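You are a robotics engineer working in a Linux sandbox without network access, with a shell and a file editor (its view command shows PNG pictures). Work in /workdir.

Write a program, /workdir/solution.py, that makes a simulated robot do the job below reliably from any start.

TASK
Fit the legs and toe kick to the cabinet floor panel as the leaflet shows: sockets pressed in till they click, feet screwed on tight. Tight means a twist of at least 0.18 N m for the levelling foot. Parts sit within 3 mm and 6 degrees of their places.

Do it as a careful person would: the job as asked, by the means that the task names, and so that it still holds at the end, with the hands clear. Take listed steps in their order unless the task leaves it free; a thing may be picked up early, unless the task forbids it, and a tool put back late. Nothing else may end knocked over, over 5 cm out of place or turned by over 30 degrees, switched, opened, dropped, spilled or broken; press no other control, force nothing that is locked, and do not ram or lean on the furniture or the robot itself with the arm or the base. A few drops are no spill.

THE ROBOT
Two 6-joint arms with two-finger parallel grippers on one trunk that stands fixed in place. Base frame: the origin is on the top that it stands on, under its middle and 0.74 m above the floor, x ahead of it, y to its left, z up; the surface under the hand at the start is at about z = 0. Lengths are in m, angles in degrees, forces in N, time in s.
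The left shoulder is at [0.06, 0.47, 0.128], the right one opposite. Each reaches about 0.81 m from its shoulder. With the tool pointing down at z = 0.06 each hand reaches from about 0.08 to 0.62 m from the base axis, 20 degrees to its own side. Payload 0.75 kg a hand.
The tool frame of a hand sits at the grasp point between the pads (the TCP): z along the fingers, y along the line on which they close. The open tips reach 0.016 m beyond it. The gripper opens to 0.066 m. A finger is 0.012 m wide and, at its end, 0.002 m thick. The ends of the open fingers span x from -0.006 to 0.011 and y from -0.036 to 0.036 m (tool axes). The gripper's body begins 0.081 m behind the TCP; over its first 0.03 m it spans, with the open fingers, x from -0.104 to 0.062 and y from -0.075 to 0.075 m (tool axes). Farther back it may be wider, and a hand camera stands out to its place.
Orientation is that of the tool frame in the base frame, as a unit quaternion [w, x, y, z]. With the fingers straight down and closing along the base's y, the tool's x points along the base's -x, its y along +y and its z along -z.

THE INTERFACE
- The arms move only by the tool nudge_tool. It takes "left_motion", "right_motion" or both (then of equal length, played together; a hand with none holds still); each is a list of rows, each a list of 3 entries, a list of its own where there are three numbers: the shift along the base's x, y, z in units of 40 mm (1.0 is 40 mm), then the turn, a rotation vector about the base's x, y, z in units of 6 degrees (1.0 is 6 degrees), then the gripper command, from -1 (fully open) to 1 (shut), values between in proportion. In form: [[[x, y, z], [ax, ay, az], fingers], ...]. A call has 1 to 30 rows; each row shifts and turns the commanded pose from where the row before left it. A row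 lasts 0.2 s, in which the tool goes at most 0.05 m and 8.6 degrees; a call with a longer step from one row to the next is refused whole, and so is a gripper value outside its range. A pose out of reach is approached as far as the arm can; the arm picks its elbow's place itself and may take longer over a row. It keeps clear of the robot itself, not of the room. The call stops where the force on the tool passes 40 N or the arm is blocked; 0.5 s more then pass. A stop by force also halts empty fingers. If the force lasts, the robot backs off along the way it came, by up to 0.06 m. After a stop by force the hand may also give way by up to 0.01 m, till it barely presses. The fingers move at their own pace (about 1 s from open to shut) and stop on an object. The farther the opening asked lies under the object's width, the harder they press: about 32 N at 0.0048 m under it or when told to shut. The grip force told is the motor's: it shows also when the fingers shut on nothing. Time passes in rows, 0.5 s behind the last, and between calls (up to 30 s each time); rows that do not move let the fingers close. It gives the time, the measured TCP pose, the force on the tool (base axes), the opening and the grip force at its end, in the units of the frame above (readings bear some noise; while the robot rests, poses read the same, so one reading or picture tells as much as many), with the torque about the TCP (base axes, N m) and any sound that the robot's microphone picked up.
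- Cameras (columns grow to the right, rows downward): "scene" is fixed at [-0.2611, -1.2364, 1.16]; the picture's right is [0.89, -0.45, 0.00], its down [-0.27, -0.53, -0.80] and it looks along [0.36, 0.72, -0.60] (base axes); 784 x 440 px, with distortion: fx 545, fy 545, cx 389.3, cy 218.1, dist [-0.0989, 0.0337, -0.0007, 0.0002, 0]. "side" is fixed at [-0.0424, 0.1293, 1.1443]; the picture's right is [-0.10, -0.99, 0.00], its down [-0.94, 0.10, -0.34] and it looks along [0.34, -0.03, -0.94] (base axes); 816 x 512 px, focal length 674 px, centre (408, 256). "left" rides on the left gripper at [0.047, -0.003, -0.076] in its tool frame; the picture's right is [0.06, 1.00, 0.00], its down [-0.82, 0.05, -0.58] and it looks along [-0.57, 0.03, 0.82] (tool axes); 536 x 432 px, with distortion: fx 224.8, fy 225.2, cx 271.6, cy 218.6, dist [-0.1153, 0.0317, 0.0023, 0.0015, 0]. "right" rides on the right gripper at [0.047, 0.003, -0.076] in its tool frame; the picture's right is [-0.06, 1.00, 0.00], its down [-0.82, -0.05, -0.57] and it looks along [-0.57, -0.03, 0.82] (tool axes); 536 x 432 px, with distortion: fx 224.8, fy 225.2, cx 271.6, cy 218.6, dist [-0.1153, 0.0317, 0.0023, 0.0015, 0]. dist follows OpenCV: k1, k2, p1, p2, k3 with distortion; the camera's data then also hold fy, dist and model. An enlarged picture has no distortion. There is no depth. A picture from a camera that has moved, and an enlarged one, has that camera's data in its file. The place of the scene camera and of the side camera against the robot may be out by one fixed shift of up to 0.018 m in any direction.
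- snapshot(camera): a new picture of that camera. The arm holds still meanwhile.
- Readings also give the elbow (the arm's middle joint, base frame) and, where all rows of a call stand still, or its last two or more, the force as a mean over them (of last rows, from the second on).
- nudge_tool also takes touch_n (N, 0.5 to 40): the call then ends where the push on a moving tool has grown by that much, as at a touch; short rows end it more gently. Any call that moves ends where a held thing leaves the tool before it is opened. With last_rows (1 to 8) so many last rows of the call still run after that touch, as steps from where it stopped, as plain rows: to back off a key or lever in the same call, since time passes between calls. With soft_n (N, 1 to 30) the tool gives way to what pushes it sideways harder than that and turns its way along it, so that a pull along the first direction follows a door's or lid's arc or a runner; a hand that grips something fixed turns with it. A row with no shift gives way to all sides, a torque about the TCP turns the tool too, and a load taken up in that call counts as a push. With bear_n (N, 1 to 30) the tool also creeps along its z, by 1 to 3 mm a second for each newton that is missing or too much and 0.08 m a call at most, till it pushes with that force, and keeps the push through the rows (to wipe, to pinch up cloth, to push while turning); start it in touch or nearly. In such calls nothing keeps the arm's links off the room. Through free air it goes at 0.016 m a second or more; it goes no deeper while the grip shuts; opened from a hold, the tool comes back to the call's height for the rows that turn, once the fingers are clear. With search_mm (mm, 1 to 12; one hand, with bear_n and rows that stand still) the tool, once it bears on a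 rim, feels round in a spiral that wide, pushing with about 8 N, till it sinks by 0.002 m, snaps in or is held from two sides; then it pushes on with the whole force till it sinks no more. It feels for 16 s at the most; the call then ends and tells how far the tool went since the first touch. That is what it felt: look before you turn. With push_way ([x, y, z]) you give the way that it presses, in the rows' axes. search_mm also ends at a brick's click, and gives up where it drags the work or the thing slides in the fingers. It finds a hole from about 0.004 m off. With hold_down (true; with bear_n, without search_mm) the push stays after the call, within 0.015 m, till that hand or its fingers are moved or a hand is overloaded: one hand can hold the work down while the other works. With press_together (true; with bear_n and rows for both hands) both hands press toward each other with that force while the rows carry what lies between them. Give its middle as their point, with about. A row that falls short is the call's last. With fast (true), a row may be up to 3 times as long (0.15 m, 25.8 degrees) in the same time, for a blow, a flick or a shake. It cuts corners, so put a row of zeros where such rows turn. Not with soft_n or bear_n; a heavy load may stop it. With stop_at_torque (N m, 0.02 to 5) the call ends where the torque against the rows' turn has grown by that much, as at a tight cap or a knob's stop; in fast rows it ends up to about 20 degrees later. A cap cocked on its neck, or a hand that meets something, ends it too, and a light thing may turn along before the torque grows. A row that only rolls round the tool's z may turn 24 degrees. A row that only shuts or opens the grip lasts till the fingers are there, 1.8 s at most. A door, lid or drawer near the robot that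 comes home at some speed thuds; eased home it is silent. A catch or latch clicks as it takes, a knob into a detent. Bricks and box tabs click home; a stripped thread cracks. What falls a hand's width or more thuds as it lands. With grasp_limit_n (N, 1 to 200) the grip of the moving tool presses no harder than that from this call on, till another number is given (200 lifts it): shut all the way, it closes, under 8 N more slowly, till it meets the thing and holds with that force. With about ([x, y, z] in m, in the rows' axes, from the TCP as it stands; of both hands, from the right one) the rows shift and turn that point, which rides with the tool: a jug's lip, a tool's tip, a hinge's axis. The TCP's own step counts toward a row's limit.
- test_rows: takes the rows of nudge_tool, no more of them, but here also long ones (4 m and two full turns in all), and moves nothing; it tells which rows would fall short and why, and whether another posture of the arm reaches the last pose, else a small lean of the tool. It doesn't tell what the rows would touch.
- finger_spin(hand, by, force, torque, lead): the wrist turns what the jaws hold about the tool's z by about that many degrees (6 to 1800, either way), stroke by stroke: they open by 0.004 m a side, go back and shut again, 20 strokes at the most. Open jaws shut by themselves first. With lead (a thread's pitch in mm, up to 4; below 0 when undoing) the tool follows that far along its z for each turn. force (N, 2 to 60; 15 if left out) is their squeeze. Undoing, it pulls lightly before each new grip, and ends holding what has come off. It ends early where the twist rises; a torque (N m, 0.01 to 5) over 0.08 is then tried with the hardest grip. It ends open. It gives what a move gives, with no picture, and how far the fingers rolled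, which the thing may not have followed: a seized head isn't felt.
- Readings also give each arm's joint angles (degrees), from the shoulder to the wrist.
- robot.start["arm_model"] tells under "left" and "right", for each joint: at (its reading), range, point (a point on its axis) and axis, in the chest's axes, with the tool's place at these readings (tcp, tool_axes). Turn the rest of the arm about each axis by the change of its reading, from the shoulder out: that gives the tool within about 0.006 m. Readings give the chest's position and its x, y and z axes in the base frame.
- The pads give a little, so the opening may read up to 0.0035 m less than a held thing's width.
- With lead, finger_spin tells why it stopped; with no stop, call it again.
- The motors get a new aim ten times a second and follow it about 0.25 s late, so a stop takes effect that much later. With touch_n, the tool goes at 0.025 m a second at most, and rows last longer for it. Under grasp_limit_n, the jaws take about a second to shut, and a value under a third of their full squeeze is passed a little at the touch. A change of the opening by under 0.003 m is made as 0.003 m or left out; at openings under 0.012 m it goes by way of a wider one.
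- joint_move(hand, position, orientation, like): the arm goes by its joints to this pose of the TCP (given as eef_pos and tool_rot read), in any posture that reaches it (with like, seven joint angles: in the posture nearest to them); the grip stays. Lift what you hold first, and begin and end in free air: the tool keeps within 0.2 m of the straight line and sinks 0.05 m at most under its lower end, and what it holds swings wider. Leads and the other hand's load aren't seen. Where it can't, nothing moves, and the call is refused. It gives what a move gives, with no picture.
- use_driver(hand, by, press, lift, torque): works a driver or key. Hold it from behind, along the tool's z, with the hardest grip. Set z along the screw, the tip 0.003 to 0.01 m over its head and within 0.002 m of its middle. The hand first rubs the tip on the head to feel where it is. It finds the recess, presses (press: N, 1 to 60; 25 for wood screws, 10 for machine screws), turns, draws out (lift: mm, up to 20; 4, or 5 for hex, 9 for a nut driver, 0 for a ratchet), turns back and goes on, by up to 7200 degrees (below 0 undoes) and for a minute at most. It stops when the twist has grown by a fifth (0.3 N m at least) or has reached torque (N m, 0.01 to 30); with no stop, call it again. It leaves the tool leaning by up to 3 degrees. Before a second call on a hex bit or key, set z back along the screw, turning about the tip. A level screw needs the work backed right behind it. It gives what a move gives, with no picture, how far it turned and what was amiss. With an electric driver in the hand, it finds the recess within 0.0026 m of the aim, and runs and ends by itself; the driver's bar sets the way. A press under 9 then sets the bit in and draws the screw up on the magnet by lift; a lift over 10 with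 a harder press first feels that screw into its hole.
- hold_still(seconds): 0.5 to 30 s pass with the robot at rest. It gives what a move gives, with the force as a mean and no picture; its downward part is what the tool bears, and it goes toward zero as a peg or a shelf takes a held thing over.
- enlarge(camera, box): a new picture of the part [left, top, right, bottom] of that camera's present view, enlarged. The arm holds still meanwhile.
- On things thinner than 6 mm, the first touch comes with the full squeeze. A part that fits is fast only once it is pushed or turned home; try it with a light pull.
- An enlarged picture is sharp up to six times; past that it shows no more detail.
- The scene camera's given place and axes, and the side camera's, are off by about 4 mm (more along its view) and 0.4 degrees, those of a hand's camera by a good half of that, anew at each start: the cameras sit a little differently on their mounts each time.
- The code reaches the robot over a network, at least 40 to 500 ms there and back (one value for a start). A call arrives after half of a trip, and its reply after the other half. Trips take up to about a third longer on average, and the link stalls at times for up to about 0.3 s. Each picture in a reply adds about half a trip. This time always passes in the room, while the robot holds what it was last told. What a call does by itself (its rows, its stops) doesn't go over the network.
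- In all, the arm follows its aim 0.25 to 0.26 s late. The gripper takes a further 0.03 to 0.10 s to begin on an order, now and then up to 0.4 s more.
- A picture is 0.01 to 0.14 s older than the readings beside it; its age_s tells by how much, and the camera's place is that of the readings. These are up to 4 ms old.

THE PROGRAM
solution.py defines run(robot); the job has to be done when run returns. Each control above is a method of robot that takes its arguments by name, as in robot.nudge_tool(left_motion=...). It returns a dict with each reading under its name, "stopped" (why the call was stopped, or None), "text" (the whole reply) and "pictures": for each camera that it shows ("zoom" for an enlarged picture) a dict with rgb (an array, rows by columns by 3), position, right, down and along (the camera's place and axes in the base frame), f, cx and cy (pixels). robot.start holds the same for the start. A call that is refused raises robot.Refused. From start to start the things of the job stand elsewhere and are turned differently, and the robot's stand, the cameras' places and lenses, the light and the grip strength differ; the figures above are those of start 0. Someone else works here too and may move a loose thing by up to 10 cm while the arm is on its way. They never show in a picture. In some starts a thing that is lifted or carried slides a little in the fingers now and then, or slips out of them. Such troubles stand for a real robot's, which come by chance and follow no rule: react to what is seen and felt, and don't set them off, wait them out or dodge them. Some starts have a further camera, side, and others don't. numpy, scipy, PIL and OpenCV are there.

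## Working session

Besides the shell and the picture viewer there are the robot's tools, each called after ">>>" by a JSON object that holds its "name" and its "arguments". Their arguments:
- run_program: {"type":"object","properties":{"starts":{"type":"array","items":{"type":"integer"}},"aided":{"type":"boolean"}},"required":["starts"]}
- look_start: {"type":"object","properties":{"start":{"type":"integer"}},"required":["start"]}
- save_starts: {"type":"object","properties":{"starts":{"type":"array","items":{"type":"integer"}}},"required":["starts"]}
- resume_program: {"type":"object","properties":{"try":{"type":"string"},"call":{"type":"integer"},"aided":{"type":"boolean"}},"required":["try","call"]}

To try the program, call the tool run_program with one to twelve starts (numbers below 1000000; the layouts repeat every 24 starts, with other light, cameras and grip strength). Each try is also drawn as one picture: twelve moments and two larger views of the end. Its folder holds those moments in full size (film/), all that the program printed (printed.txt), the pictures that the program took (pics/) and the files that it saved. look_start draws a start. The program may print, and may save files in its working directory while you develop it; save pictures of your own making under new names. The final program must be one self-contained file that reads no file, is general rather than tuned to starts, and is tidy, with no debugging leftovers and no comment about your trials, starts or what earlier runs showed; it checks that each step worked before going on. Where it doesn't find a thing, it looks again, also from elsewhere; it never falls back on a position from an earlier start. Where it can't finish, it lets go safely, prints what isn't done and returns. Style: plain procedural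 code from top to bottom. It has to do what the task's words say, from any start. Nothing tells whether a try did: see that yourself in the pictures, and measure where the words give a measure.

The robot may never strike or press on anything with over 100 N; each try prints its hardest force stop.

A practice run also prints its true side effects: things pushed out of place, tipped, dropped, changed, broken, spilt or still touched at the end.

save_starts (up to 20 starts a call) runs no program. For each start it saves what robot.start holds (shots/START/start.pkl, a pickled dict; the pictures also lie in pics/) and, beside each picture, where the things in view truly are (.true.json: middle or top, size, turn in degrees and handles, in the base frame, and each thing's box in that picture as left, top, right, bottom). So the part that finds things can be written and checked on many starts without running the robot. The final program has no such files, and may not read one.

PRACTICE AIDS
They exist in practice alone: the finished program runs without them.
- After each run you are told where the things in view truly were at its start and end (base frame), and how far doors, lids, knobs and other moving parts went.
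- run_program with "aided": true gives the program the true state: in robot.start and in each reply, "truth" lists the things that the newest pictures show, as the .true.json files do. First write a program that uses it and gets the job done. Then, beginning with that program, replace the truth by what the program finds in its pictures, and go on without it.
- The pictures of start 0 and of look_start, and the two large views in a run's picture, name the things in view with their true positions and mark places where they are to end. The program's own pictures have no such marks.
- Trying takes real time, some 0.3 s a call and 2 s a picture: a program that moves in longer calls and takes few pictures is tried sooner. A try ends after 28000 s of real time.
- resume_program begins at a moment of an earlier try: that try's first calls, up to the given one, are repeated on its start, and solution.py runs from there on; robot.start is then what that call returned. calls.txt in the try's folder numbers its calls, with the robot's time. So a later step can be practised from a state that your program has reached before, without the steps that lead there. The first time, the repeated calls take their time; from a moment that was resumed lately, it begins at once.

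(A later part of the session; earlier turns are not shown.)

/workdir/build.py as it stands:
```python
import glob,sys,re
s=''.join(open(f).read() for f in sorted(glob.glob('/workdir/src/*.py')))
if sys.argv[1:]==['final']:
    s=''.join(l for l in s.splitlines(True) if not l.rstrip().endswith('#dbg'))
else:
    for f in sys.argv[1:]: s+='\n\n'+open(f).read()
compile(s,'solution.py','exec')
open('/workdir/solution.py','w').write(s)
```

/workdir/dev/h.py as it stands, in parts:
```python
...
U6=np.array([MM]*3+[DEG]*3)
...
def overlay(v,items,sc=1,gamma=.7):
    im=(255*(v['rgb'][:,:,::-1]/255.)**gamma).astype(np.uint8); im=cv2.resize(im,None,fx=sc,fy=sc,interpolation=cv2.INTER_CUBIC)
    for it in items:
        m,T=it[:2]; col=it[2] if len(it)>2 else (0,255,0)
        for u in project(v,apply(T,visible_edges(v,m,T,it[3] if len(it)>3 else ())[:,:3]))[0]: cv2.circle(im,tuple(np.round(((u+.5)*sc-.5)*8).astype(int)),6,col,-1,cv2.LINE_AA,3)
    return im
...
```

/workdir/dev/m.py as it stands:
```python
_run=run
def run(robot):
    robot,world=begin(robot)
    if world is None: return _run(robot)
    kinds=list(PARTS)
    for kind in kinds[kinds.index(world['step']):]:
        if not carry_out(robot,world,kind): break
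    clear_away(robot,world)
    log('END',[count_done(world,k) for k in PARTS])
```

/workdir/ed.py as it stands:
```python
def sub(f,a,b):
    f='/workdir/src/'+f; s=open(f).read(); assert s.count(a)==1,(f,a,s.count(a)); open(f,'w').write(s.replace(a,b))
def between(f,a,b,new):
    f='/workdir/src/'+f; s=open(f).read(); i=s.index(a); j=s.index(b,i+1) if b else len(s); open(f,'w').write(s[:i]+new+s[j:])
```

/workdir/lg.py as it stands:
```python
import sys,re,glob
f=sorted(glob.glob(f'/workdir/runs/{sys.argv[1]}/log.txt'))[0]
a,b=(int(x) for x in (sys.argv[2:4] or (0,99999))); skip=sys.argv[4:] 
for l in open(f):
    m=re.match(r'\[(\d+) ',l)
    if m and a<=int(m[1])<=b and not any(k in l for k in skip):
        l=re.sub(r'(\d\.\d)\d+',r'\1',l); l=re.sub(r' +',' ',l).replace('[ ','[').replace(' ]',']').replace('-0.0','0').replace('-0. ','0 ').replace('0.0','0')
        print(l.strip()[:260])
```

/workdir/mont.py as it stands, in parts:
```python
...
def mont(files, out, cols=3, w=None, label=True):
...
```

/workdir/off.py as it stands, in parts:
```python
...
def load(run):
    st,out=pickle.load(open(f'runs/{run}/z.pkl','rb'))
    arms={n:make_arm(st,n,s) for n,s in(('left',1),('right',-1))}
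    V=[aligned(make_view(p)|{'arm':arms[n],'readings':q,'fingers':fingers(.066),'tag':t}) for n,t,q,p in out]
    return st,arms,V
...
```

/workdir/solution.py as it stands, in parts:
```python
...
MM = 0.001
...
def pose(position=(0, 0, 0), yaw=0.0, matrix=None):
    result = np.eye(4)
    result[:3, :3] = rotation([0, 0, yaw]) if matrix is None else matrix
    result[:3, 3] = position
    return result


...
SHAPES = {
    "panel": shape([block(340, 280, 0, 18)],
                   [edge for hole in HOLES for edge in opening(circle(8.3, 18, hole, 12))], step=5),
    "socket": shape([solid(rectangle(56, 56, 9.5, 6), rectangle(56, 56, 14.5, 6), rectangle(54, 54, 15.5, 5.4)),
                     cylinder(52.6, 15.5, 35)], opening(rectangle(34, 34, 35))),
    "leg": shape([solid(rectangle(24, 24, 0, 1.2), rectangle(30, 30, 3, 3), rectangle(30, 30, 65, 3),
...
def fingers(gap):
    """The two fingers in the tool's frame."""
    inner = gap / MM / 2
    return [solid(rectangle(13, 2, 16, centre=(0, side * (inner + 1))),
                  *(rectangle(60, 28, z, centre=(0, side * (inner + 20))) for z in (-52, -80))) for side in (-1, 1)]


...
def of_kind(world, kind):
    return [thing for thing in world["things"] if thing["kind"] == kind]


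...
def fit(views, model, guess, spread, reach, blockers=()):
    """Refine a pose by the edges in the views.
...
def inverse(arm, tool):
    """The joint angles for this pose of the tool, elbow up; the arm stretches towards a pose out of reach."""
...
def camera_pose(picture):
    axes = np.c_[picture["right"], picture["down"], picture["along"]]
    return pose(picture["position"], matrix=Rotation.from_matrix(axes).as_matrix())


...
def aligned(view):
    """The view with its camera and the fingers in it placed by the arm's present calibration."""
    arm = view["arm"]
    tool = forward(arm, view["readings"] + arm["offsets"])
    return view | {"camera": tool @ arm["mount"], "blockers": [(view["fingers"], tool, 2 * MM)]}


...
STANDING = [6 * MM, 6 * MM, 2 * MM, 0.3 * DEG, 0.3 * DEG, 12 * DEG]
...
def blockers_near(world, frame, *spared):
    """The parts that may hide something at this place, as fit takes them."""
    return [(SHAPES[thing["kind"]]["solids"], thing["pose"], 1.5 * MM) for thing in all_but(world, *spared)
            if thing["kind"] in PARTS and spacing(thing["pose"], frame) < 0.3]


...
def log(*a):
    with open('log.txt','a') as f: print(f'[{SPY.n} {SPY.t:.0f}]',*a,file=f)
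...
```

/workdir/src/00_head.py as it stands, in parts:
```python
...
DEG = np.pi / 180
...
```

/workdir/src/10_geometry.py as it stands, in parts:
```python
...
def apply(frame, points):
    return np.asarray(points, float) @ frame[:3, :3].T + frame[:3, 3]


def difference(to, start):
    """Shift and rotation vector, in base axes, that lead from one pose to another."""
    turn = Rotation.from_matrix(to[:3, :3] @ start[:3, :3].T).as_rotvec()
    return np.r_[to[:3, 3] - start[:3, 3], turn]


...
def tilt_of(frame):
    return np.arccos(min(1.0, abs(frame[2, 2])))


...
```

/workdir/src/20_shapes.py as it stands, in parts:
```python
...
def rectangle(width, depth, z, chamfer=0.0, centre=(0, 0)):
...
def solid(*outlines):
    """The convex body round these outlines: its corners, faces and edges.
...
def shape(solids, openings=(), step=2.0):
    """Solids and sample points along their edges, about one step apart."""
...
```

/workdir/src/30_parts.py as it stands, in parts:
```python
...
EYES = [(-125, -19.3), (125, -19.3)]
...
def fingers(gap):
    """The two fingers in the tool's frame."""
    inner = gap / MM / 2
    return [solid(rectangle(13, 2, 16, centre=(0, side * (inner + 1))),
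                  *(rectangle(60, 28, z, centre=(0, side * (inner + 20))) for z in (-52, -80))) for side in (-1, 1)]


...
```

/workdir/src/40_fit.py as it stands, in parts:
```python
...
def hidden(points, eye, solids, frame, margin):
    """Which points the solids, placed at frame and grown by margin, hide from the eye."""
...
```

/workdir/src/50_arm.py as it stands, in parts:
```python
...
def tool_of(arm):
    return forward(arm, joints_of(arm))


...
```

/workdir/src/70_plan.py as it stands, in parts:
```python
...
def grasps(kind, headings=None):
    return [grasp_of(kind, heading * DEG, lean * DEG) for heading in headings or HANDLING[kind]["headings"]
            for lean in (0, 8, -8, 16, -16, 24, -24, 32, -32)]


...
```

View /workdir/runs/030_start27/film.png

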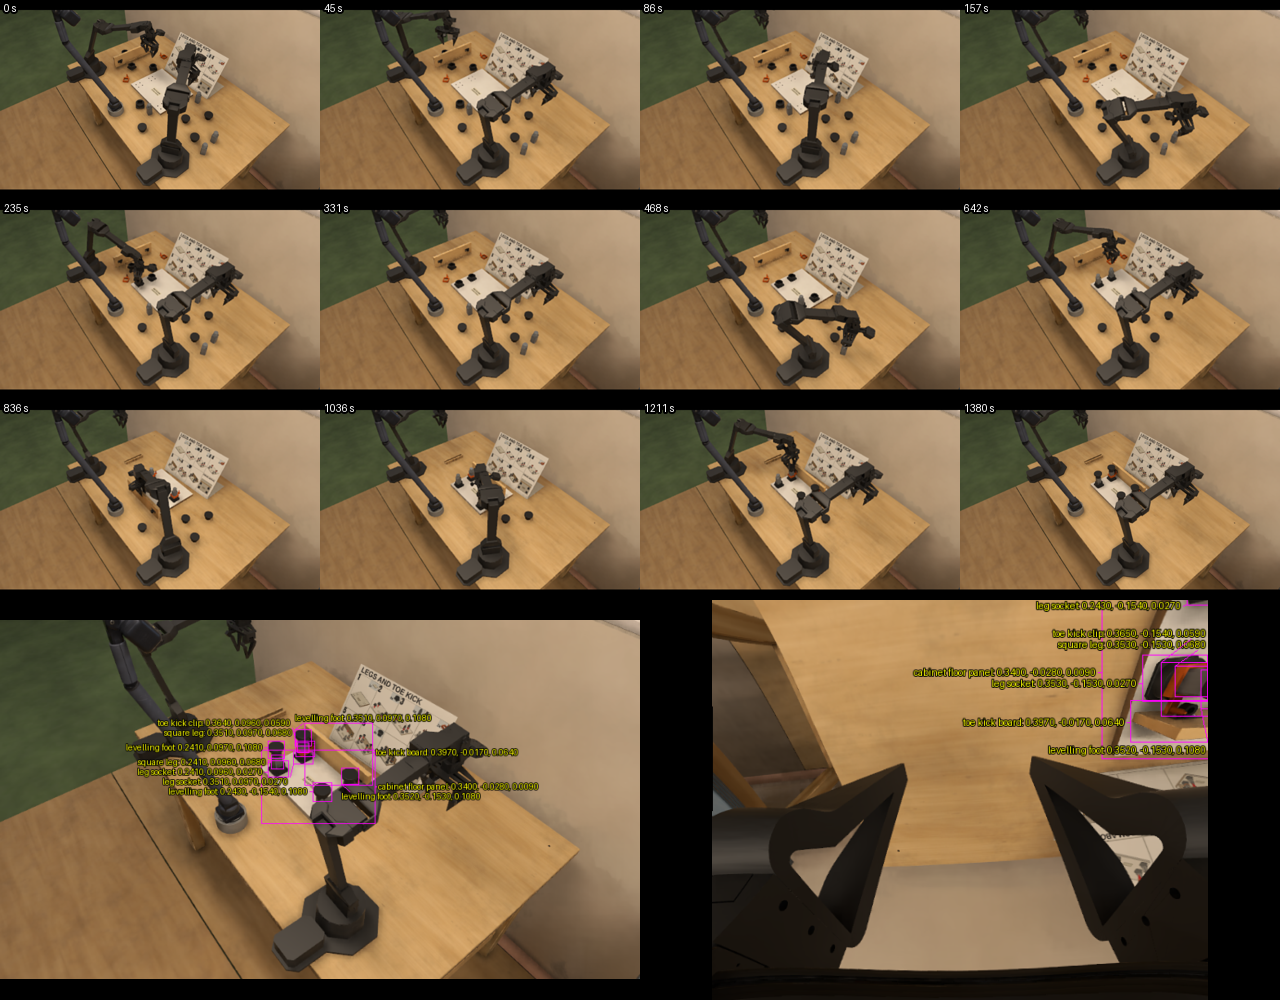

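```bash
cd /workdir; ls runs/030_start27/pics | awk -F_ '$1>=470 && $1<=521' | tr '\n' ' '; cat mont.py; grep -E '^\[(473|480|484|490|493|499|519) ' runs/030_start27/log.txt | grep -E 'seen|load|left|down' | cut -c1-200; sed -n '490,500p' runs/030_start27/calls.txt
```

```text
490_zoom.json 490_zoom.png 491_zoom.json 491_zoom.png 495_zoom.json 495_zoom.png 497_zoom.json 497_zoom.png 499_zoom.json 499_zoom.png 502_zoom.json 502_zoom.png 504_zoom.json 504_zoom.png 513_zoom.json 513_zoom.png 518_zoom.json 518_zoom.png 521_zoom.json 521_zoom.png import sys, cv2, numpy as np
def mont(files, out, cols=3, w=None, label=True):
    ims=[cv2.imread(f) if isinstance(f,str) else f for f in files]
    W=w or max(i.shape[1] for i in ims)
    ims2=[]
    for f,i in zip(files,ims):
        if w or i.shape[1]!=W: i=cv2.resize(i,(W,int(i.shape[0]*W/i.shape[1])),interpolation=cv2.INTER_AREA)
        i=i.copy()
        if label and isinstance(f,str): cv2.putText(i,f.split('/')[-1][:-4],(4,14),0,0.5,(0,255,255),1)
        ims2.append(i)
    H=max(i.shape[0] for i in ims2)
    rows=(len(ims2)+cols-1)//cols
    o=np.zeros((rows*H,cols*W,3),np.uint8)
    for k,i in enumerate(ims2):
        o[k//cols*H:k//cols*H+i.shape[0],k%cols*W:k%cols*W+W]=i
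    cv2.imwrite(out,o)
if __name__=='__main__':
    a=sys.argv[1:]
    mont(a[2:], 'v/a.png', int(a[0]), int(a[1]) or None)
[473 815]   seen board 1.19 [ 1.45  0.45 -0.27  0.   -0.01  0.29]
[480 827]   load 0.92 [-0.4   0.08 -0.64  1.59 -0.18  0.39] 15.6
[484 834]   load 1.12 [ 0.77 -1.99  2.89  4.45 -0.29 -0.14] 15.6
[490 841]   left 0.86 [ 0.23  0.64 -0.4  -0.38  0.01 -0.21] ([0.169, -0.043, 0.046], -90.0, 0, [0.0, 0.092])
[493 850]   seen board 0.84 [ 0.14 -0.85  0.47  0.01  0.    0.03]
[499 860]   load 0.98 [ 0.22  0.05 -0.13  0.56  0.15 -0.16] 15.6
[519 882]   left 0.95 [-0.41  0.6   0.76 -0.34  0.75  0.02] ([0.397, -0.018, 0.064], -90.0, 0, [0.018, 0.11])
490 841.3 s enlarge
491 848.8 s nudge_tool
492 850.0 s nudge_tool
493 850.1 s enlarge
494 851.6 s nudge_tool
495 852.8 s nudge_tool
496 857.0 s nudge_tool
497 857.1 s enlarge
498 859.6 s nudge_tool
499 859.7 s enlarge
500 859.8 s enlarge
```

```bash
cd /workdir; cat > pic.py <<'E'
"""pic(run, call) -> file of the picture taken by that call"""
import glob
def pic(run,call):
    d=f'/workdir/runs/{run}'; n=[int(l.split()[0]) for l in open(d+'/calls.txt') if 'enlarge' in l]
    return sorted(glob.glob(d+'/pics/*_zoom.png'))[n.index(call)]
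if __name__=='__main__':
    import sys; print(*[pic(sys.argv[1],int(c)) for c in sys.argv[2:]])
E
ls runs/030_start27/pics/*zoom.png | wc -l; grep -c enlarge runs/030_start27/calls.txt; python mont.py 3 520 $(python pic.py 030_start27 473 480 484 490) runs/030_start27/o493_seen.png $(python pic.py 030_start27 499 500 519 520)
```

```text
173
173
```

View /workdir/v/a.png

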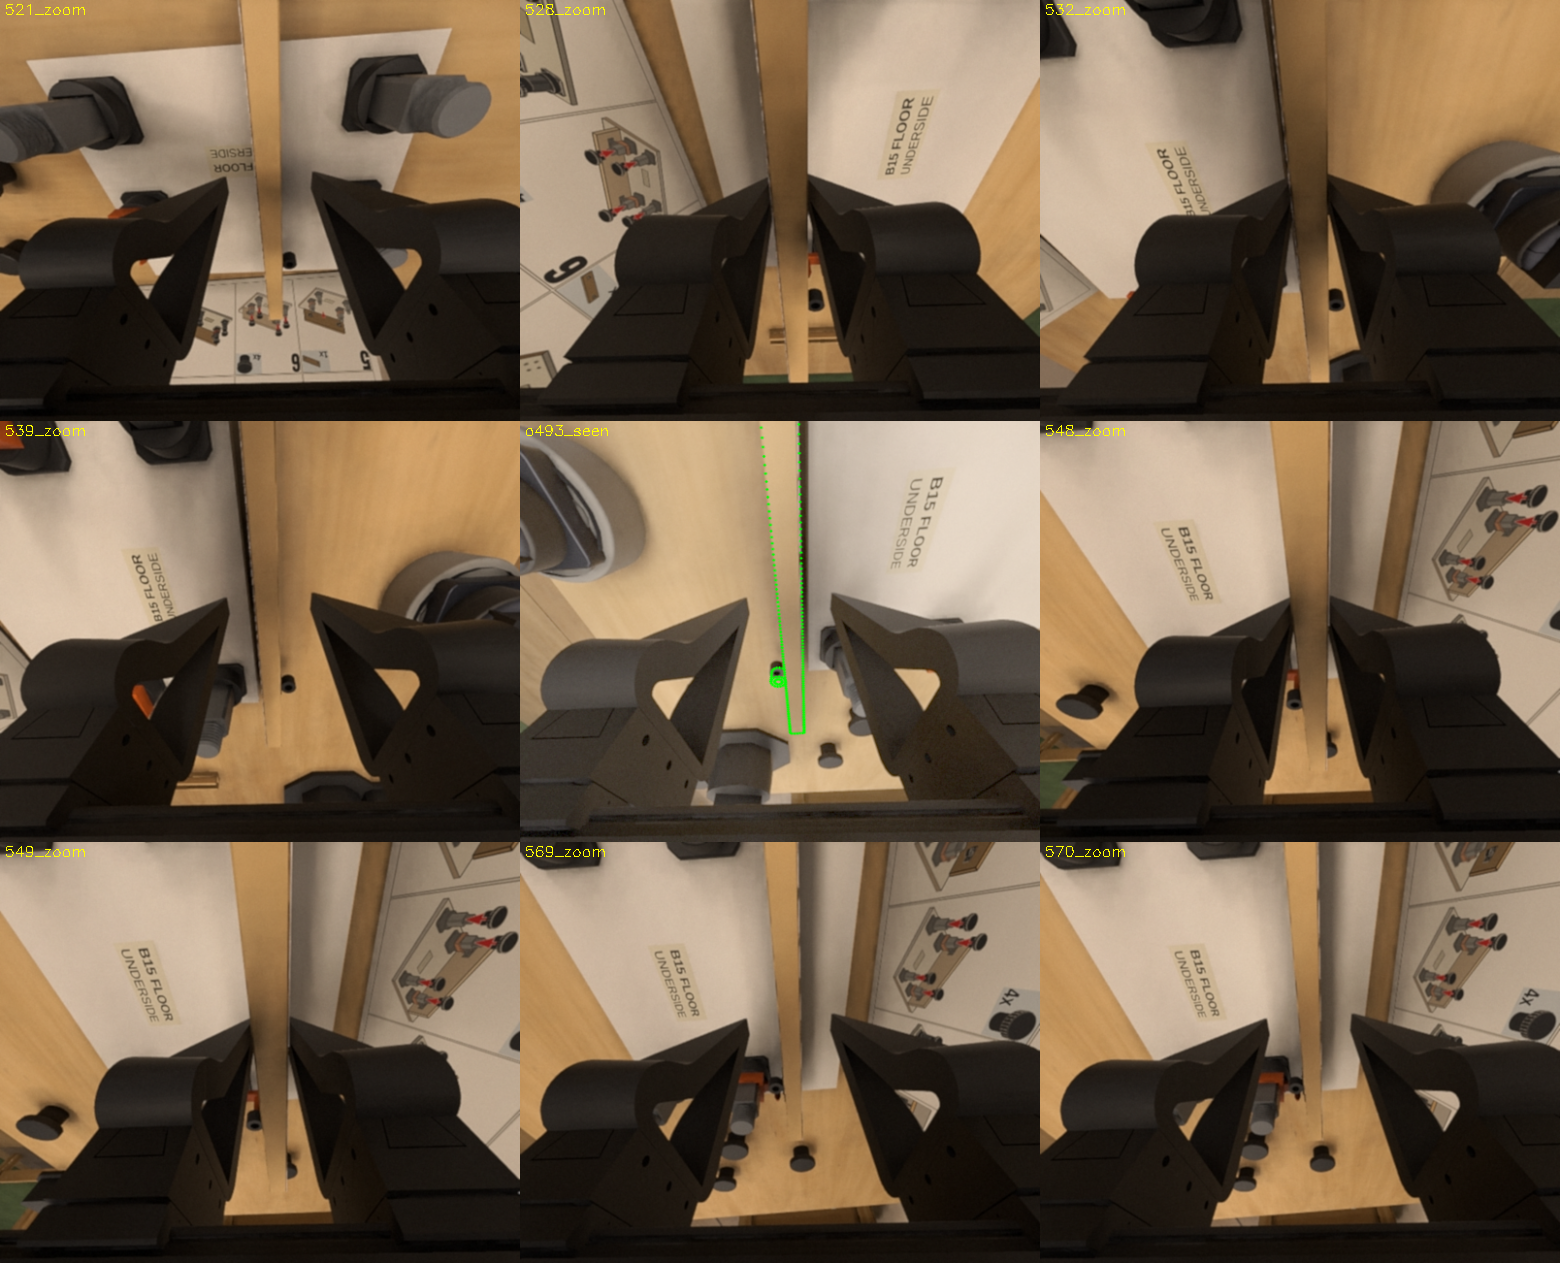

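```bash
cd /workdir; s(){ echo "== $1"; python lg.py 030_start$1 $2 $3 checkpoint 'in far' 'in near' 'in held' found | cut -c1-150; }; s 25 186 203; s 25 400 404; s 27 220 223; s 30 108 113; s 30 418 430; s 33 296 327 | grep -v settle
```

```text
== 25
[188 353] seen leg 1.1 [0 0.1 0 0 0 -0.1]
[189 356] settle [0.8 -0.4 -1.0] [0 0 -0.2] [-0.3 0.5 0.3 0 0 0.2]
[190 357] gap 28.8 [-0.5 0 -0.6 0.1 0.1 0.1]
[192 362] panel True 0.9 0.8 [0 0.2 -0.4 0 0 0] [0.4 0.2 0.6 0.1 0.2 0.1]
[194 365] load 1.1 [-0.6 -1.3 -3.6 -1.5 0.3 0] 28.8
[195 365] panel False 1.0 0.7 [-0.4 -0.1 0.3 0 0 0] [0.2 0.1 0.3 0.1 0.1 0]
[196 367] settle [0.4 0. 12.2] [0.6 -0.7 0] [0 -0.5 0.3 0 0 0.]
[196 367] short: ["right joints allow a turn about the tool's z of: [190, -150]"]
[196 367] failed to fit
[199 375] load 1.0 [0.1 0.2 0 0.1 -0.1 0] 28.8
[200 377] settle [0 -0.2 0.2] [-0.1 0 0] [0.3 0.5 0.3 0 0 0]
[201 378] down [0.2 0.9 0.1 0.3 0 0]
== 25
[400 700] left 1.5 [0.2 0.2 -0.3 0.3 0.3 0.2] ([0.3, 0, 0], -90, 0, [0, 0])
[401 700] panel True 1.0 0.6 [1.7 -0.2 0.2 -0.1 0 -0.1] [0.5 0.2 0.5 0.1 0.1 0.2]
[401 700] seated clip 1 True [-0.4 -0.7 -0.9 0 0 0.2] ([0.3, 0.1, 0], -90, 0, [0, 0])
[401 700] plan board 2.7 2.7 left 0 [0.4 0.6 -0.] [0.4 0.1 0]
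[403 707] seen board 1.1 [-0.6 -0.3 2.1 0 -0.5 179.7]
[403 707] lost board [0.4 0.6 -0.]
[403 707] look again at [0.4 0.6 -0.]
== 27
[220 402] panel True 1.0 0.6 [0.3 -0.1 0 0 0 0] [0.3 0.2 0.3 0.1 0.1 0.1]
[220 402] seated socket 3 True [0.1 0.4 1.6 0 0 0.1] ([0.3, 0, 0], -90, 0, [0, 0])
[220 402] plan leg 0 0 right 0 [0.1 -0.1 -0.] [0.2 -0.1 0]
[222 407] seen leg 0.5 [0.2 0.5 2.1 0 0.1 -0.8]
[222 407] lost leg [0.1 -0.1 -0.]
[222 407] look again at [0.1 -0.1 -0.]
== 30
[110 237] left 1.1 [0.8 1.4 0.8 0 -0.4 0] ([0.3, 0.1, 0], -178.0, 0, [0, 0])
[111 237] panel True 0.9 0.9 [-0.1 0.1 0.1 0 0 0] [0.3 0.1 0.2 0.1 0.1 0.1]
[111 237] seated socket 1 True [0.6 0 -0.3 0 0 0] ([0.3, 0, 0], 92.0, 0, [0, 0])
[111 237] plan socket 8.5 3.0 left 0 [0.3 0.3 -0.] [0.3 0 0]
[113 244] seen socket 0 [0.2 0.4 0 0 0 -0.4]
[113 244] lost socket [0.3 0.3 -0.]
[113 244] look again at [0.3 0.3 -0.]
== 30
[418 792] inserted clip True True -0.5 misses 0 force 10
[421 795] left 1.3 [0.3 0.7 -0.2 -0.3 -0.3 -0.2] ([0.3, -0.1, 0], 92.0, 0, [0, 0])
[422 795] panel True 0.9 0.6 [0.1 -0.2 0 0 0 -0.1] [0.4 0.1 0.5 0.1 0.1 0.1]
[422 795] seated clip 0 True [-0.5 -0.5 -0.6 0 0 0.3] ([0.3, 0, 0], 92.0, 0, [0, 0])
[422 795] plan board 2.9 2.9 left 0 [0.3 0.4 0] [0.2 0 0]
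[425 804] seen board 1.2 [-1.4 0.4 1.4 0 0 0]
[426 806] settle [-0.4 0.3 0.2] [0.1 0 -0.1] [-0.2 0.5 0.3 0 0 -0.2]
[427 807] gap 15.6 [-0.6 0 -1.8 0 0.4 0.3]
[428 809] call nudge_tool {} | stopped in row 5 (left hand): the held thing left the tool; the commanded pose is now the measured one
[428 809] failed to fit
[429 812] lost board [0.3 0.4 0.1]
[429 812] look again at [0.3 0.4 0.]
== 33
[299 540] lost leg [0.2 -0.4 0.]
[299 540] look again at [0.2 -0.4 0.]
[306 561] plan leg 8.7 5.6 right 8 [0.2 -0.4 0.] [0.1 0 0.]
[308 570] seen leg 1.1 [0 0.2 0.7 0 0 0.5]
[309 572] short: ["right hand out of reach, approached as far as the arm can: row 4 (row 4: the arm would meet the robot's body; short by 0 m and 0 de
[309 572] lost leg [0.2 -0.4 0.]
[309 572] look again at [0.2 -0.4 0.]
[316 594] plan leg 8.7 5.9 right 8 [0.2 -0.4 0.] [0.1 0 0.]
[319 608] seen leg 1.1 [0.2 -0.4 1.1 0 0. 0.1]
[326 616] lost leg [0.2 -0.4 0.]
[326 616] look again at [0.2 -0.4 0.]
```

```bash
cd /workdir; cat runs/030_start27/pics/539_zoom.json | cut -c1-600; cat > vw.py <<'E'
import json,glob,re,pickle,cv2,numpy as np
import solution as S
from solution import *
from pic import pic
S.log=lambda *a: None
S.save=lambda *a: None
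def ck(run,call,after=False):
    ns=sorted(int(re.search(r'ck(\d+)',f)[1]) for f in glob.glob(f'/workdir/runs/{run}/ck*.pkl'))
    n=min(x for x in ns if x>=call) if after else max(x for x in ns if x<=call)
    return pickle.load(open(f'/workdir/runs/{run}/ck{n}.pkl','rb'))
def view(run,call,world,gap,name=None):
    f=pic(run,call); p=json.load(open(f[:-3]+'json')); rgb=cv2.imread(f)[:,:,::-1].copy()
    T=camera_pose(p)
    if name is None:
        name=min(world['arms'],key=lambda a:norm(T[:3,3]-a['shoulder']))['name']
    arm=[a for a in world['arms'] if a['name']==name][0]
    arm['readings']=inverse(arm|{'shoulder':arm['given_shoulder']},T@inv(arm['given_mount'])); arm['gap']=gap*MM
    return aligned({'rgb':rgb,'f':p['f'],'centre':np.array([p['cx'],p['cy']]),'arm':arm,'readings':arm['readings'],'fingers':fingers(gap*MM)})
def events(run,pat):
    out=[];arm=None
    for l in open(f'/workdir/runs/{run}/log.txt'):
        m=re.search(r'\] (plan \w+ \S+ \S+|strokes) (left|right)',l)
        if m: arm=m[2]
        if re.search(pat,l): out.append((int(l[1:].split()[0]),arm,l))
    return out
E
cat > b1.py <<'E'
from vw import *
run='030_start27'
for call,gap,after in((473,46,0),(490,46,1),(493,46,0),(519,46,1)):
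    w=ck(run,call,after); b=of_kind(w,'board')[0]; v=view(run,call,w,gap,'right'); v['blockers']+=blockers_near(w,b['pose'],b)
    print(call,b['pose'][:3,3])
    for dx in range(-24,25,6):
        F,s,C=fit([v],SHAPES['board'],b['pose']@pose([dx*MM,0,0]),STANDING,5*MM)
        print('  ',dx,round(s,2),(inv(b['pose'])@F)[:3,3]/MM)
E
python b1.py
```

```text
{"position": [0.1725, -0.0749, 0.2099], "right": [-0.9993, -0.0035, -0.036], "down": [-0.0218, 0.8537, 0.5203], "along": [0.0289, 0.5208, -0.8532], "f": 201.2, "cx": 273.3, "cy": 221.2, "age_s": 0.095}
473 [0.28 0.   0.02]
   -24 0.65 [-24.09  -0.51  -0.19]
   -18 0.64 [-18.7   -0.5    0.04]
   -12 0.66 [-12.83  -0.48   0.09]
   -6 0.68 [-7.92 -0.45 -0.04]
   0 0.73 [-1.47 -0.43 -0.29]
   6 0.66 [ 5.27 -0.38 -0.19]
   12 0.63 [11.59 -0.36 -0.17]
   18 0.66 [18.   -0.29 -0.19]
   24 0.62 [23.86 -0.26 -0.2 ]
490 [ 0.18 -0.05  0.  ]
   -24 0.47 [-24.9    0.07  -0.32]
   -18 0.5 [-18.95   0.04  -0.26]
   -12 0.57 [-8.87  0.05 -0.74]
   -6 0.59 [-8.03  0.07 -0.35]
   0 0.58 [-3.6   0.04 -0.04]
   6 0.52 [ 6.86  0.07 -0.3 ]
   12 0.53 [12.12  0.06 -0.25]
   18 0.54 [17.51  0.05 -0.15]
   24 0.54 [21.92  0.05  0.08]
493 [ 0.18 -0.05  0.  ]
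   -24 0.54 [-23.5    0.12   0.35]
   -18 0.57 [-18.08   0.17   0.15]
   -12 0.6 [-10.63   0.1    0.57]
   -6 0.56 [-9.59  0.07  0.35]
   0 0.52 [0.77 0.13 0.46]
   6 0.51 [6.75 0.15 0.39]
   12 0.49 [12.42  0.16  0.32]
   18 0.48 [18.15  0.17  0.3 ]
   24 0.48 [24.1   0.17  0.28]
519 [ 0.41 -0.02  0.02]
   -24 0.6 [-23.27  -0.15   0.71]
   -18 0.58 [-18.8   -0.24   0.31]
   -12 0.6 [-12.13  -0.29   0.27]
   -6 0.55 [-8.15 -0.14  0.35]
   0 0.58 [-1.04 -0.24  0.57]
   6 0.55 [ 5.19 -0.38  0.86]
   12 0.54 [11.62 -0.4   0.94]
   18 0.52 [16.2  -0.29  0.55]
   24 0.48 [24.91 -0.15  1.03]
```

```bash
cd /workdir; cat > b2.py <<'E'
from vw import *
import mont
ims=[]
for run in ['030_start27','030_start26','030_start34','030_start43']:
  for call,arm,l in events(run,r'  load .* 15\.\d')[:3 if '27' in run else 1]:
    w=ck(run,call); b=of_kind(w,'board')[0]; v=view(run,call,w,15.6,arm); tool=tool_of(v['arm'])
    best=None
    lean=[x for x in events(run,'plan board') if x[0]<call][-1][2].split()[7]
    cands=[tool@inv(g) for g in grasps('board')]
    F=min(cands,key=lambda F:tilt_of(F)+ (1-fit([v],SHAPES['board'],F,[1e-5]*6,2*MM)[1])*.1)
    im=overlay(v,[(SHAPES['board'],F)],2,.6)[440:760,380:700]; cv2.putText(im,f'{run[-2:]} {call} {lean}',(4,14),0,.5,(0,255,255)); ims.append(im)
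mont.mont(ims,'v/a.png',3)
E
python b2.py
```

```text
(no output)
```

View /workdir/v/a.png

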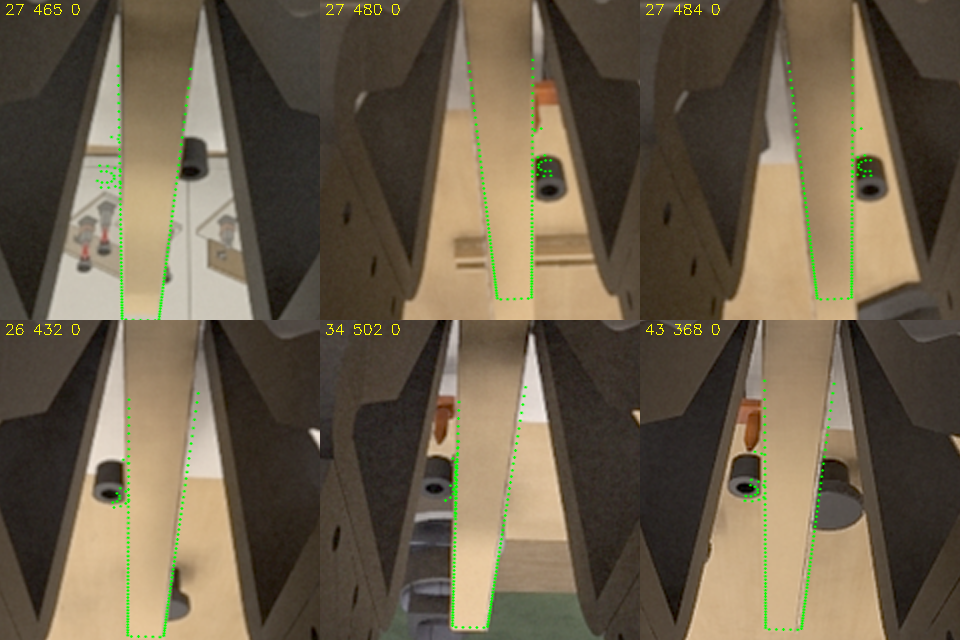

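```bash
cd /workdir; cat > b3.py <<'E'
from vw import *
import mont,sys
def fing(gap,a=6,w=60,xc=0):
    inner = gap / MM / 2
    return [solid(rectangle(13, 2, 16, centre=(0, side * (inner + 1))),
                  *(rectangle(w, 34-a, z, centre=(xc, side * (inner + 17+a/2))) for z in (-52, -80))) for side in (-1, 1)]
ims=[]
for run,call,arm,gap in [('030_start27',465,'left',15.6),('030_start27',480,'right',15.6),('030_start27',473,'right',46),('030_start27',522,'right',66)]:
    w=ck(run,call); v=view(run,call,w,gap,arm); tool=tool_of(v['arm'])
    im=overlay(v,[],1.5,.5); H,W=v['rgb'].shape[:2]
    px=np.stack(np.meshgrid(np.arange(W),np.arange(H)),-1).reshape(-1,2)
    pts=apply(v['camera'],np.c_[(px-v['centre'])/v['f'],np.ones(len(px))])
    for col,f,m in (((0,255,0),fing(gap*MM),2),((0,0,255),fing(gap*MM,*map(float,sys.argv[1:4])),2)):
        h=hidden(pts,v['camera'][:3,3],f,tool,m*MM).reshape(H,W).astype(np.uint8)
        cs,_=cv2.findContours(cv2.resize(h,None,fx=1.5,fy=1.5),cv2.RETR_LIST,cv2.CHAIN_APPROX_NONE); cv2.drawContours(im,cs,-1,col,1)
    ims.append(im[220:])
mont.mont(ims,'v/a.png',2)
E
python b3.py 12 60 0
```

```text
(no output)
```

View /workdir/v/a.png

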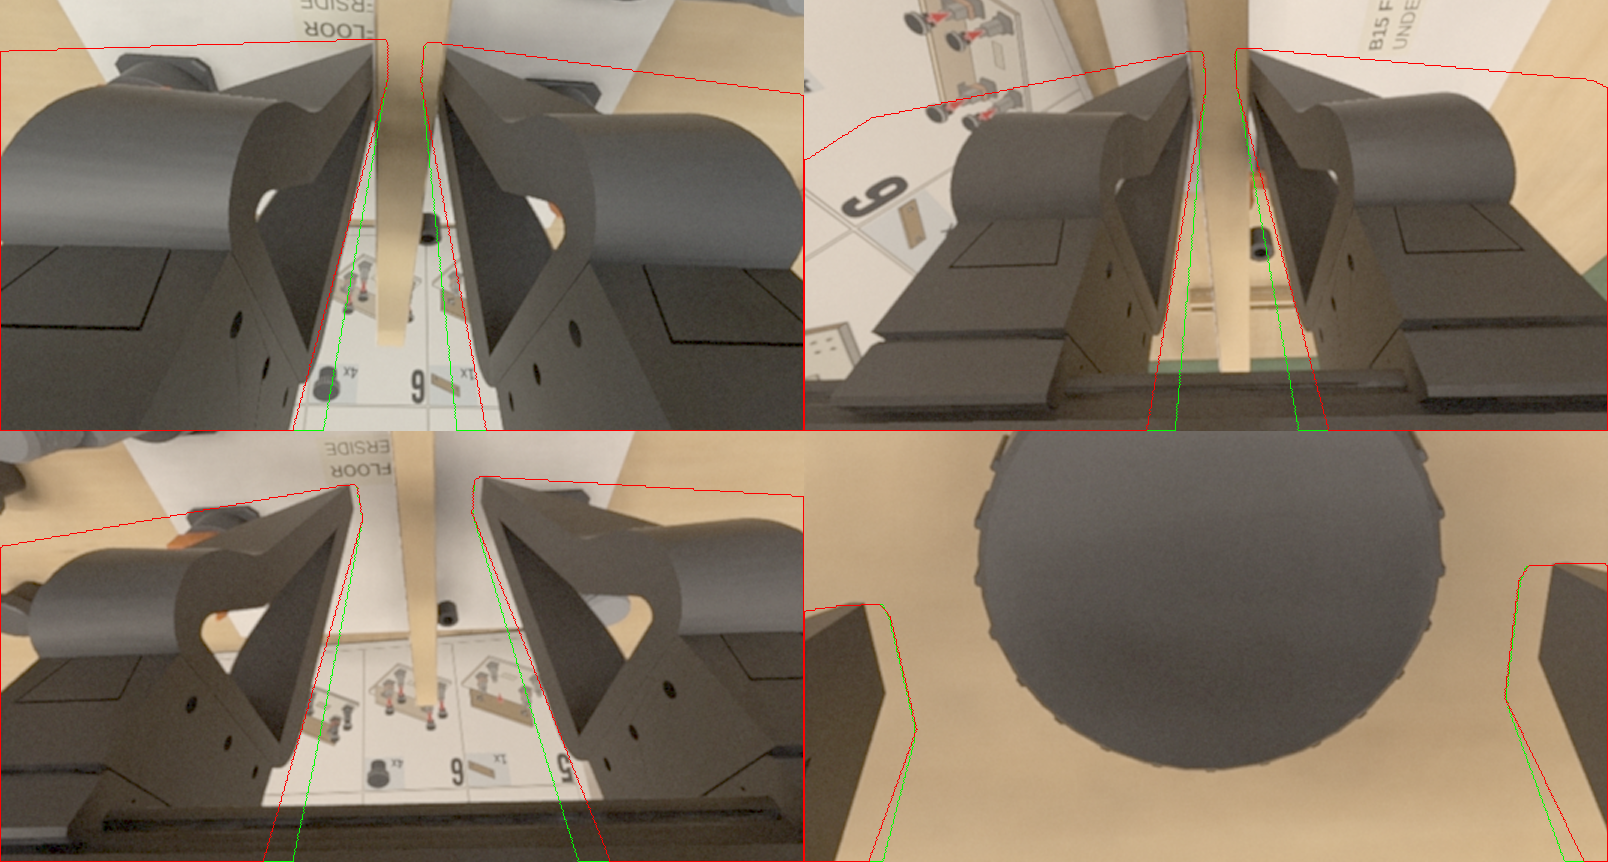

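```bash
cd /workdir; cat > e.py <<'E'
from ed import *
sub('30_parts.py','rectangle(60, 28, z, centre=(0, side * (inner + 20)))','rectangle(60, 22, z, centre=(0, side * (inner + 23)))')
E
python e.py; python build.py dev/h.py dev/m.py; cat > b4.py <<'E'
from vw import *
import mont,os
ims=[]
for d in sorted(glob.glob('runs/030_*')):
  run=os.path.basename(d)
  call,arm,l=events(run,r'  load .* 15\.\d')[-1]
  w=ck(run,call,True); b=of_kind(w,'board')[0]; v=view(run,call,w,15.6,arm); tool=tool_of(v['arm']); G=tool@b['hold']
  v['blockers']+=blockers_near(w,G,b)
  out=[]
  for dx in (0,-9,9):
    F,s,C=fit([v],SHAPES['board'],G@pose([dx*MM,0,0]),[3 * MM] * 3 + [2 * DEG] * 3, 4 * MM)
    eye=[(apply(inv(G),apply(F,np.array([x,y,38])*MM))/MM-[x,y,38]) for x,y in EYES]
    out.append(f'{s:.2f} {np.round(difference(inv(G)@F,pose())/U6,1)}' if dx==0 else f'{s:.2f} {(inv(G)@F)[0,3]/MM:.1f}')
    if dx==0: F0=F
  print(run[-2:],l[l.index('load'):].strip()[:52],'|',*out)
  im=overlay(v,[(SHAPES['board'],F0)],2.5,.6)[600:920,520:820]; cv2.putText(im,f'{run[-2:]} {call}',(4,14),0,.5,(0,255,255)); ims.append(im)
mont.mont(ims,'v/a.png',6,260)
E
python b4.py
```

```text
25 load 1.12 [ 0.47  0.02 -1.96 -0.37  0.26  0.05] 15.5 | 0.69 [-0.2  0.  -0.1  0.  -0.   0. ] 0.70 -8.7 0.67 9.7
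26 load 1.15 [-0.93 -0.23 -1.11  0.06  0.14  0.01] 15.7 | 0.67 [ 0.9  0.8 -0.1  0.5  0.  -0. ] 0.63 -8.1 0.73 8.9
27 load 0.98 [ 0.22  0.05 -0.13  0.56  0.15 -0.16] 15.6 | 0.61 [-0.4 -0.1 -0.3 -0.   0.3 -0. ] 0.66 -9.7 0.59 9.5
30 load 1.23 [-0.68  0.51  0.33  0.04 -0.36 -0.13] 15.6 | 0.77 [ 0.1  0.1 -0.   0.   0.   0. ] 0.66 -8.6 0.67 9.8
31 load 1.09 [ 1.2  -0.25 -4.84 -0.52 -0.01  0.26] 15.5 | 0.74 [ 0.2  0.5 -0.5  0.3 -0.3  0. ] 0.68 -8.4 0.72 7.8
33 load 1.09 [-0.74  0.47 -1.78  0.56 -0.4   0.04] 15.7 | 0.66 [-0.7 -0.2 -0.2 -0.1 -0.   0. ] 0.60 -8.8 0.70 8.7
34 load 1.36 [ 0.73  0.73 -1.42  0.36  0.8   0.11] 15.6 | 0.79 [-0.9 -0.3 -0.1 -0.2 -0.2  0. ] 0.79 -8.0 0.73 9.0
35 load 1.28 [-0.23 -1.88 -2.44  1.1   0.59 -0.17] 15.7 | 0.78 [ 1.4 -0.1 -0.3 -0.1  0.3  0. ] 0.73 -8.9 0.72 8.4
36 load 1.06 [ 0.82  0.25  0.42 -0.28  0.46  0.06] 15.6 | 0.63 [-0.3  0.   0.1  0.  -0.   0. ] 0.71 -8.2 0.64 8.3
41 load 1.09 [-0.48 -0.21 -0.31  0.29 -0.24 -0.03] 15.6 | 0.64 [ 0.   0.  -0.1  0.   0.  -0. ] 0.57 -9.3 0.67 8.1
43 load 1.17 [ 0.18  0.13 -1.69 -1.27  0.11  0.27] 15.7 | 0.65 [-0.3 -0.  -0.2  0.  -0.2  0. ] 0.69 -9.4 0.58 8.9
44 load 1.18 [-0.59  0.31 -1.01  0.44 -0.13 -0.21] 15.6 | 0.68 [ 0.3  0.2 -0.3  0.1  0.1  0. ] 0.68 -9.5 0.62 9.7
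```

View /workdir/v/a.png

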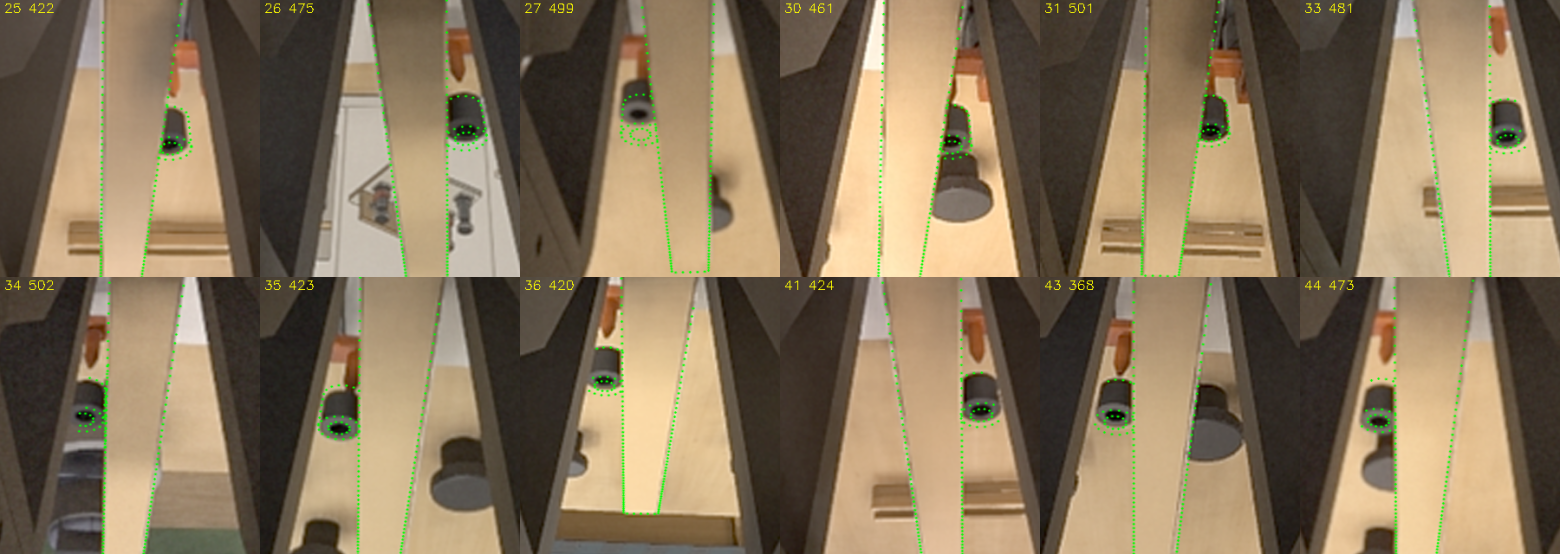

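```bash
cd /workdir; s(){ echo "== $1"; python lg.py 030_start$1 $2 $3 checkpoint found $4 | cut -c1-150; }; s 31 366 412 | awk 'NR<=22 || NR%3==0'; s 31 444 475 settle| grep -v ' in '; s 34 426 435; s 34 770 790 turn
```

```text
== 31
[367 605] load 0.6 [1.0 -1.8 0.4 -0.5 0 1.4] 38.9
[368 605] panel False 1.0 0.6 [0.5 -0.1 -0.2 0 0 0] [0.3 0.2 0.5 0.1 0.2 0.1]
[369 607] settle [0.1 -0.6 -1.6] [-0.1 -0.1 -0.6] [0.3 -0.5 0.3 0 0 0.2]
[370 608] settle [0.5 -0.3 -0.8] [0 -0.1 0.1] [0.2 -0.5 0.1 0 0 0.]
[372 610] in far [-1.4 -2.1 68.6 -0.6 0.4 -0.3] [1.1 2.2 3.5] [0 0.5 0.7 -0.1 -0.4 -0.6] 6.0
[373 612] in far [-1.5 -1.0 67.1 -0.2 0.2 -0.1] [6.1 9.9 11.1] [0 0.9 0.9 -0.1 0 -0.8] 6.0
[374 613] in far [-1.4 -0.7 67.2 -0.1 0.1 0.1] [3.8 6.8 8.4] [0 0.7 0.6 -0.3 -0.3 -0.6] -3.0
[375 614] in far [-0.3 0.2 67.4 0 -0.3 0.2] [4.8 8.0 4.4] [-0.1 0.1 0.1 -0.2 -0.3 -0.4] -8.2
[376 615] in far [-0.5 -1. 67.4 -0.2 -0.3 0.2] [1.1 1.6 2.5] [-0.1 0.5 0.1 -0.1 -0.4 -0.2] 3.0
[377 616] in far [-0.2 -0.5 67.4 -0.1 -0.4 0.2] [-2.1 -2.8 3.3] [-0.1 0.7 0.3 -0.1 -0.6 0] 3.0
[378 618] in far [0.7 0.8 67.4 0.1 -0.6 0.1] [-1.7 -2.5 4.7] [-0.1 0.9 0.5 0 -0.3 0] 3.0
[379 619] in far [0.4 0.8 67.2 0.2 -0.5 0] [1.7 3.1 8.7] [-0.1 1.1 0.6 -0.1 0 0.2] 3.0
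[380 620] in far [0 -0.5 67.4 -0.2 -0.3 -0.6] [-5.4 -8.4 -1.1] [-0.1 0.3 0.3 0.1 -0.3 -0.4] -9.2
[381 621] in far [0.2 0.7 67.1 0 -0.4 -0.4] [4.6 7.3 6.1] [-0.1 0.5 0.5 0.2 -0.1 -0.8] 3.0
[382 622] in far [-1.5 -1.5 67.4 -0.5 0 -0.2] [-4.3 -6.4 -1.4] [-0.1 0.2 0.2 0 -0.5 -0.9] -5.2
[383 624] in far [-0.2 -1.8 67.6 -0.5 -0.2 0] [-5.6 -8.4 -0.9] [-0.1 0.4 0.4 0 -0.8 -0.7] 3.0
[384 625] in far [0.4 -0.5 67.5 -0.3 -0.5 0] [-3.5 -3.9 2.7] [-0.1 0.6 0.5 0.1 -0.6 -0.7] 3.0
[385 626] in far [0.5 0 67.4 -0.2 -0.6 0] [0 0.8 6.2] [-0.2 0.9 0.6 0.1 -0.2 -0.6] 3.0
[386 627] in far [0.1 0.8 67.5 0 -0.5 0] [0.3 0.7 3.9] [-0.2 0.5 0.4 0 -0.3 -0.6] -5.0
[387 628] in far [0.1 1.1 67.4 0.1 -0.5 0] [-0.7 0 5.1] [-0.1 0.7 0.5 -0.1 -0.3 -0.5] 3.0
[388 630] in far [-0.1 -0.2 67.5 -0.2 -0.4 0] [-2.3 -3.8 2.3] [-0.1 0.5 0.3 0 -0.2 -0.4] -3.4
[390 632] in far [0.2 -0.4 67.3 -0.2 -0.3 0] [1.9 2.4 4.1] [-0.1 0.2 0.1 0 -0.1 -0.5] -6.7
[393 636] in far [0.6 0.4 67.3 -0.1 -0.9 0.1] [4.3 8.2 10.6] [-0.2 1.0 0.4 -0.1 0.1 -0.3] 3.0
[396 639] in far [0 0.9 67.4 0.3 -0.2 -0.2] [-6.1 -10.1 0.9] [0 0.7 0.2 0 -0.3 -0.2] 3.0
[399 643] in far [-0.6 -1.9 67.5 -0.4 0 0] [-6.1 -10.1 1.3] [0 0.8 0.5 0.1 -0.3 -0.6] -3.1
[402 646] in far [0.3 -0.4 67.3 0 -0.2 0.2] [-3.4 -5.0 1.3] [0 0.6 0.1 -0.2 -0.4 -0.1] 3.0
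[406 651] panel True 1.0 0.6 [0 0 0.2 0 0 0] [0.2 0.2 0.4 0.1 0.2 0.1]
[410 655] settle [1.4 -1.0 1.2] [-0.3 -0.3 0.1] [0.3 -0.4 0.3 0 0 -0.2]
== 31
[445 697] panel True 1.0 0.6 [0 0.1 0.5 0 0 0] [0.2 0.2 0.4 0.1 0.2 0.1]
[447 699] load 0.6 [0 0.2 0 0.5 0.1 -0.1] 38.5
[447 699] failed to fit
[450 708] load 0.6 [-0.2 0 0.1 0.2 0.6 0.4] 38.5
[451 709] down [0.1 0.8 0.7 0 0 0]
[454 712] left 0.7 [2.1 -0.6 -0.8 0 0 -0.4] ([0.2, 0, 0], -1.0, 0, [0, 0])
[454 712] plan clip 1.7 1.7 right 0 [0.2 0 0] [0.3 0 0]
[457 720] seen clip 1.4 [4.6 -1.6 -0.1 -0.1 0 -0.1]
[460 724] gap 38.5 [0.4 -0.6 0 0.2 0 0]
[463 735] panel True 1.0 0.6 [-0.9 0 -0.5 0 0 -0.] [0.4 0.2 0.4 0.1 0.2 0.1]
[465 737] load 1.3 [0.2 -0.2 0.6 0 0.4 0.1] 38.5
[466 737] panel False 0.9 0.7 [0.6 -0.2 0 0 0 0] [0.3 0.2 0.3 0.1 0.2 0.1]
== 34
[426 900] gap 38.4 [0.4 0.1 -0.4 0.1 0 0.1]
[429 909] panel True 1.0 0.7 [0 0.2 -0.4 0 0.1 0] [0.2 0.2 0.4 0.2 0.1 0.1]
[431 912] load 1.3 [-0.5 0 0 -0.2 0.1 0.2] 38.4
[432 912] panel False 1.0 0.7 [0.1 -0.1 0.1 0 0 0] [0.1 0.3 0.4 0.2 0.1 0.1]
[433 914] settle [0.5 -2.6 -0.3] [0.2 0 0.1] [0 0.4 0.3 0 0 0.2]
[434 916] settle [-1.4 -0.7 -14.0] [0.9 0.7 0.1] [0.3 0.5 -0.3 0 0 0.2]
[434 916] short: ["left joints allow a turn about the tool's z of: [130, -210]"]
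[434 916] failed to fit
== 34
[770 1697] inserted foot True True -0.7 misses 0 force 6
[773 1700] left 0.9 [-0.2 -0.7 0.3 0.5 0.2 1.1] ([0.4, 0, 0.1], 25.0, 0, [0, 0.1])
[774 1700] panel True 0.9 0.6 [0 -0.2 0 0 0 0] [0.2 0.3 0.4 0.1 0.1 0.1]
[774 1700] seated foot 0 False [-0.1 -0.3 0 0 0 0.] ([0.2, 0, 0], -180, 0, [0, 0])
[774 1700] strokes left 8 144
[776 1705] seen foot 0.9 [0 0 -0.4 0 0 -0.]
[777 1707] settle [-0.1 -3.3 0.5] [0.2 0 -0.2] [0.3 0.4 0.3 0 0 -0.1]
[778 1709] settle [-0.9 -0.8 -12.2] [0.8 0.5 -0.1] [0.3 0.5 -0.3 0 0 0.2]
[778 1709] lost foot [0.4 0 0.1]
[778 1709] look again at [0.4 0 0.]
[785 1728] strokes left 8 144
[787 1734] seen foot 0.9 [0.1 0.3 0. 0 0 -0.]
[788 1737] settle [-0.7 -1.7 -1.4] [0 -0.1 -0.4] [0.3 -0.3 0.3 0 0 0]
[789 1738] settle [0.8 0.6 -1.7] [0.4 -0.2 -0.2] [0.1 -0.3 0.3 0 0 -0.2]
[790 1742] settle [0.6 0.8 -5.0] [0 0.6 0.4] [0 0.5 -0.3 0 0 0.2]
```

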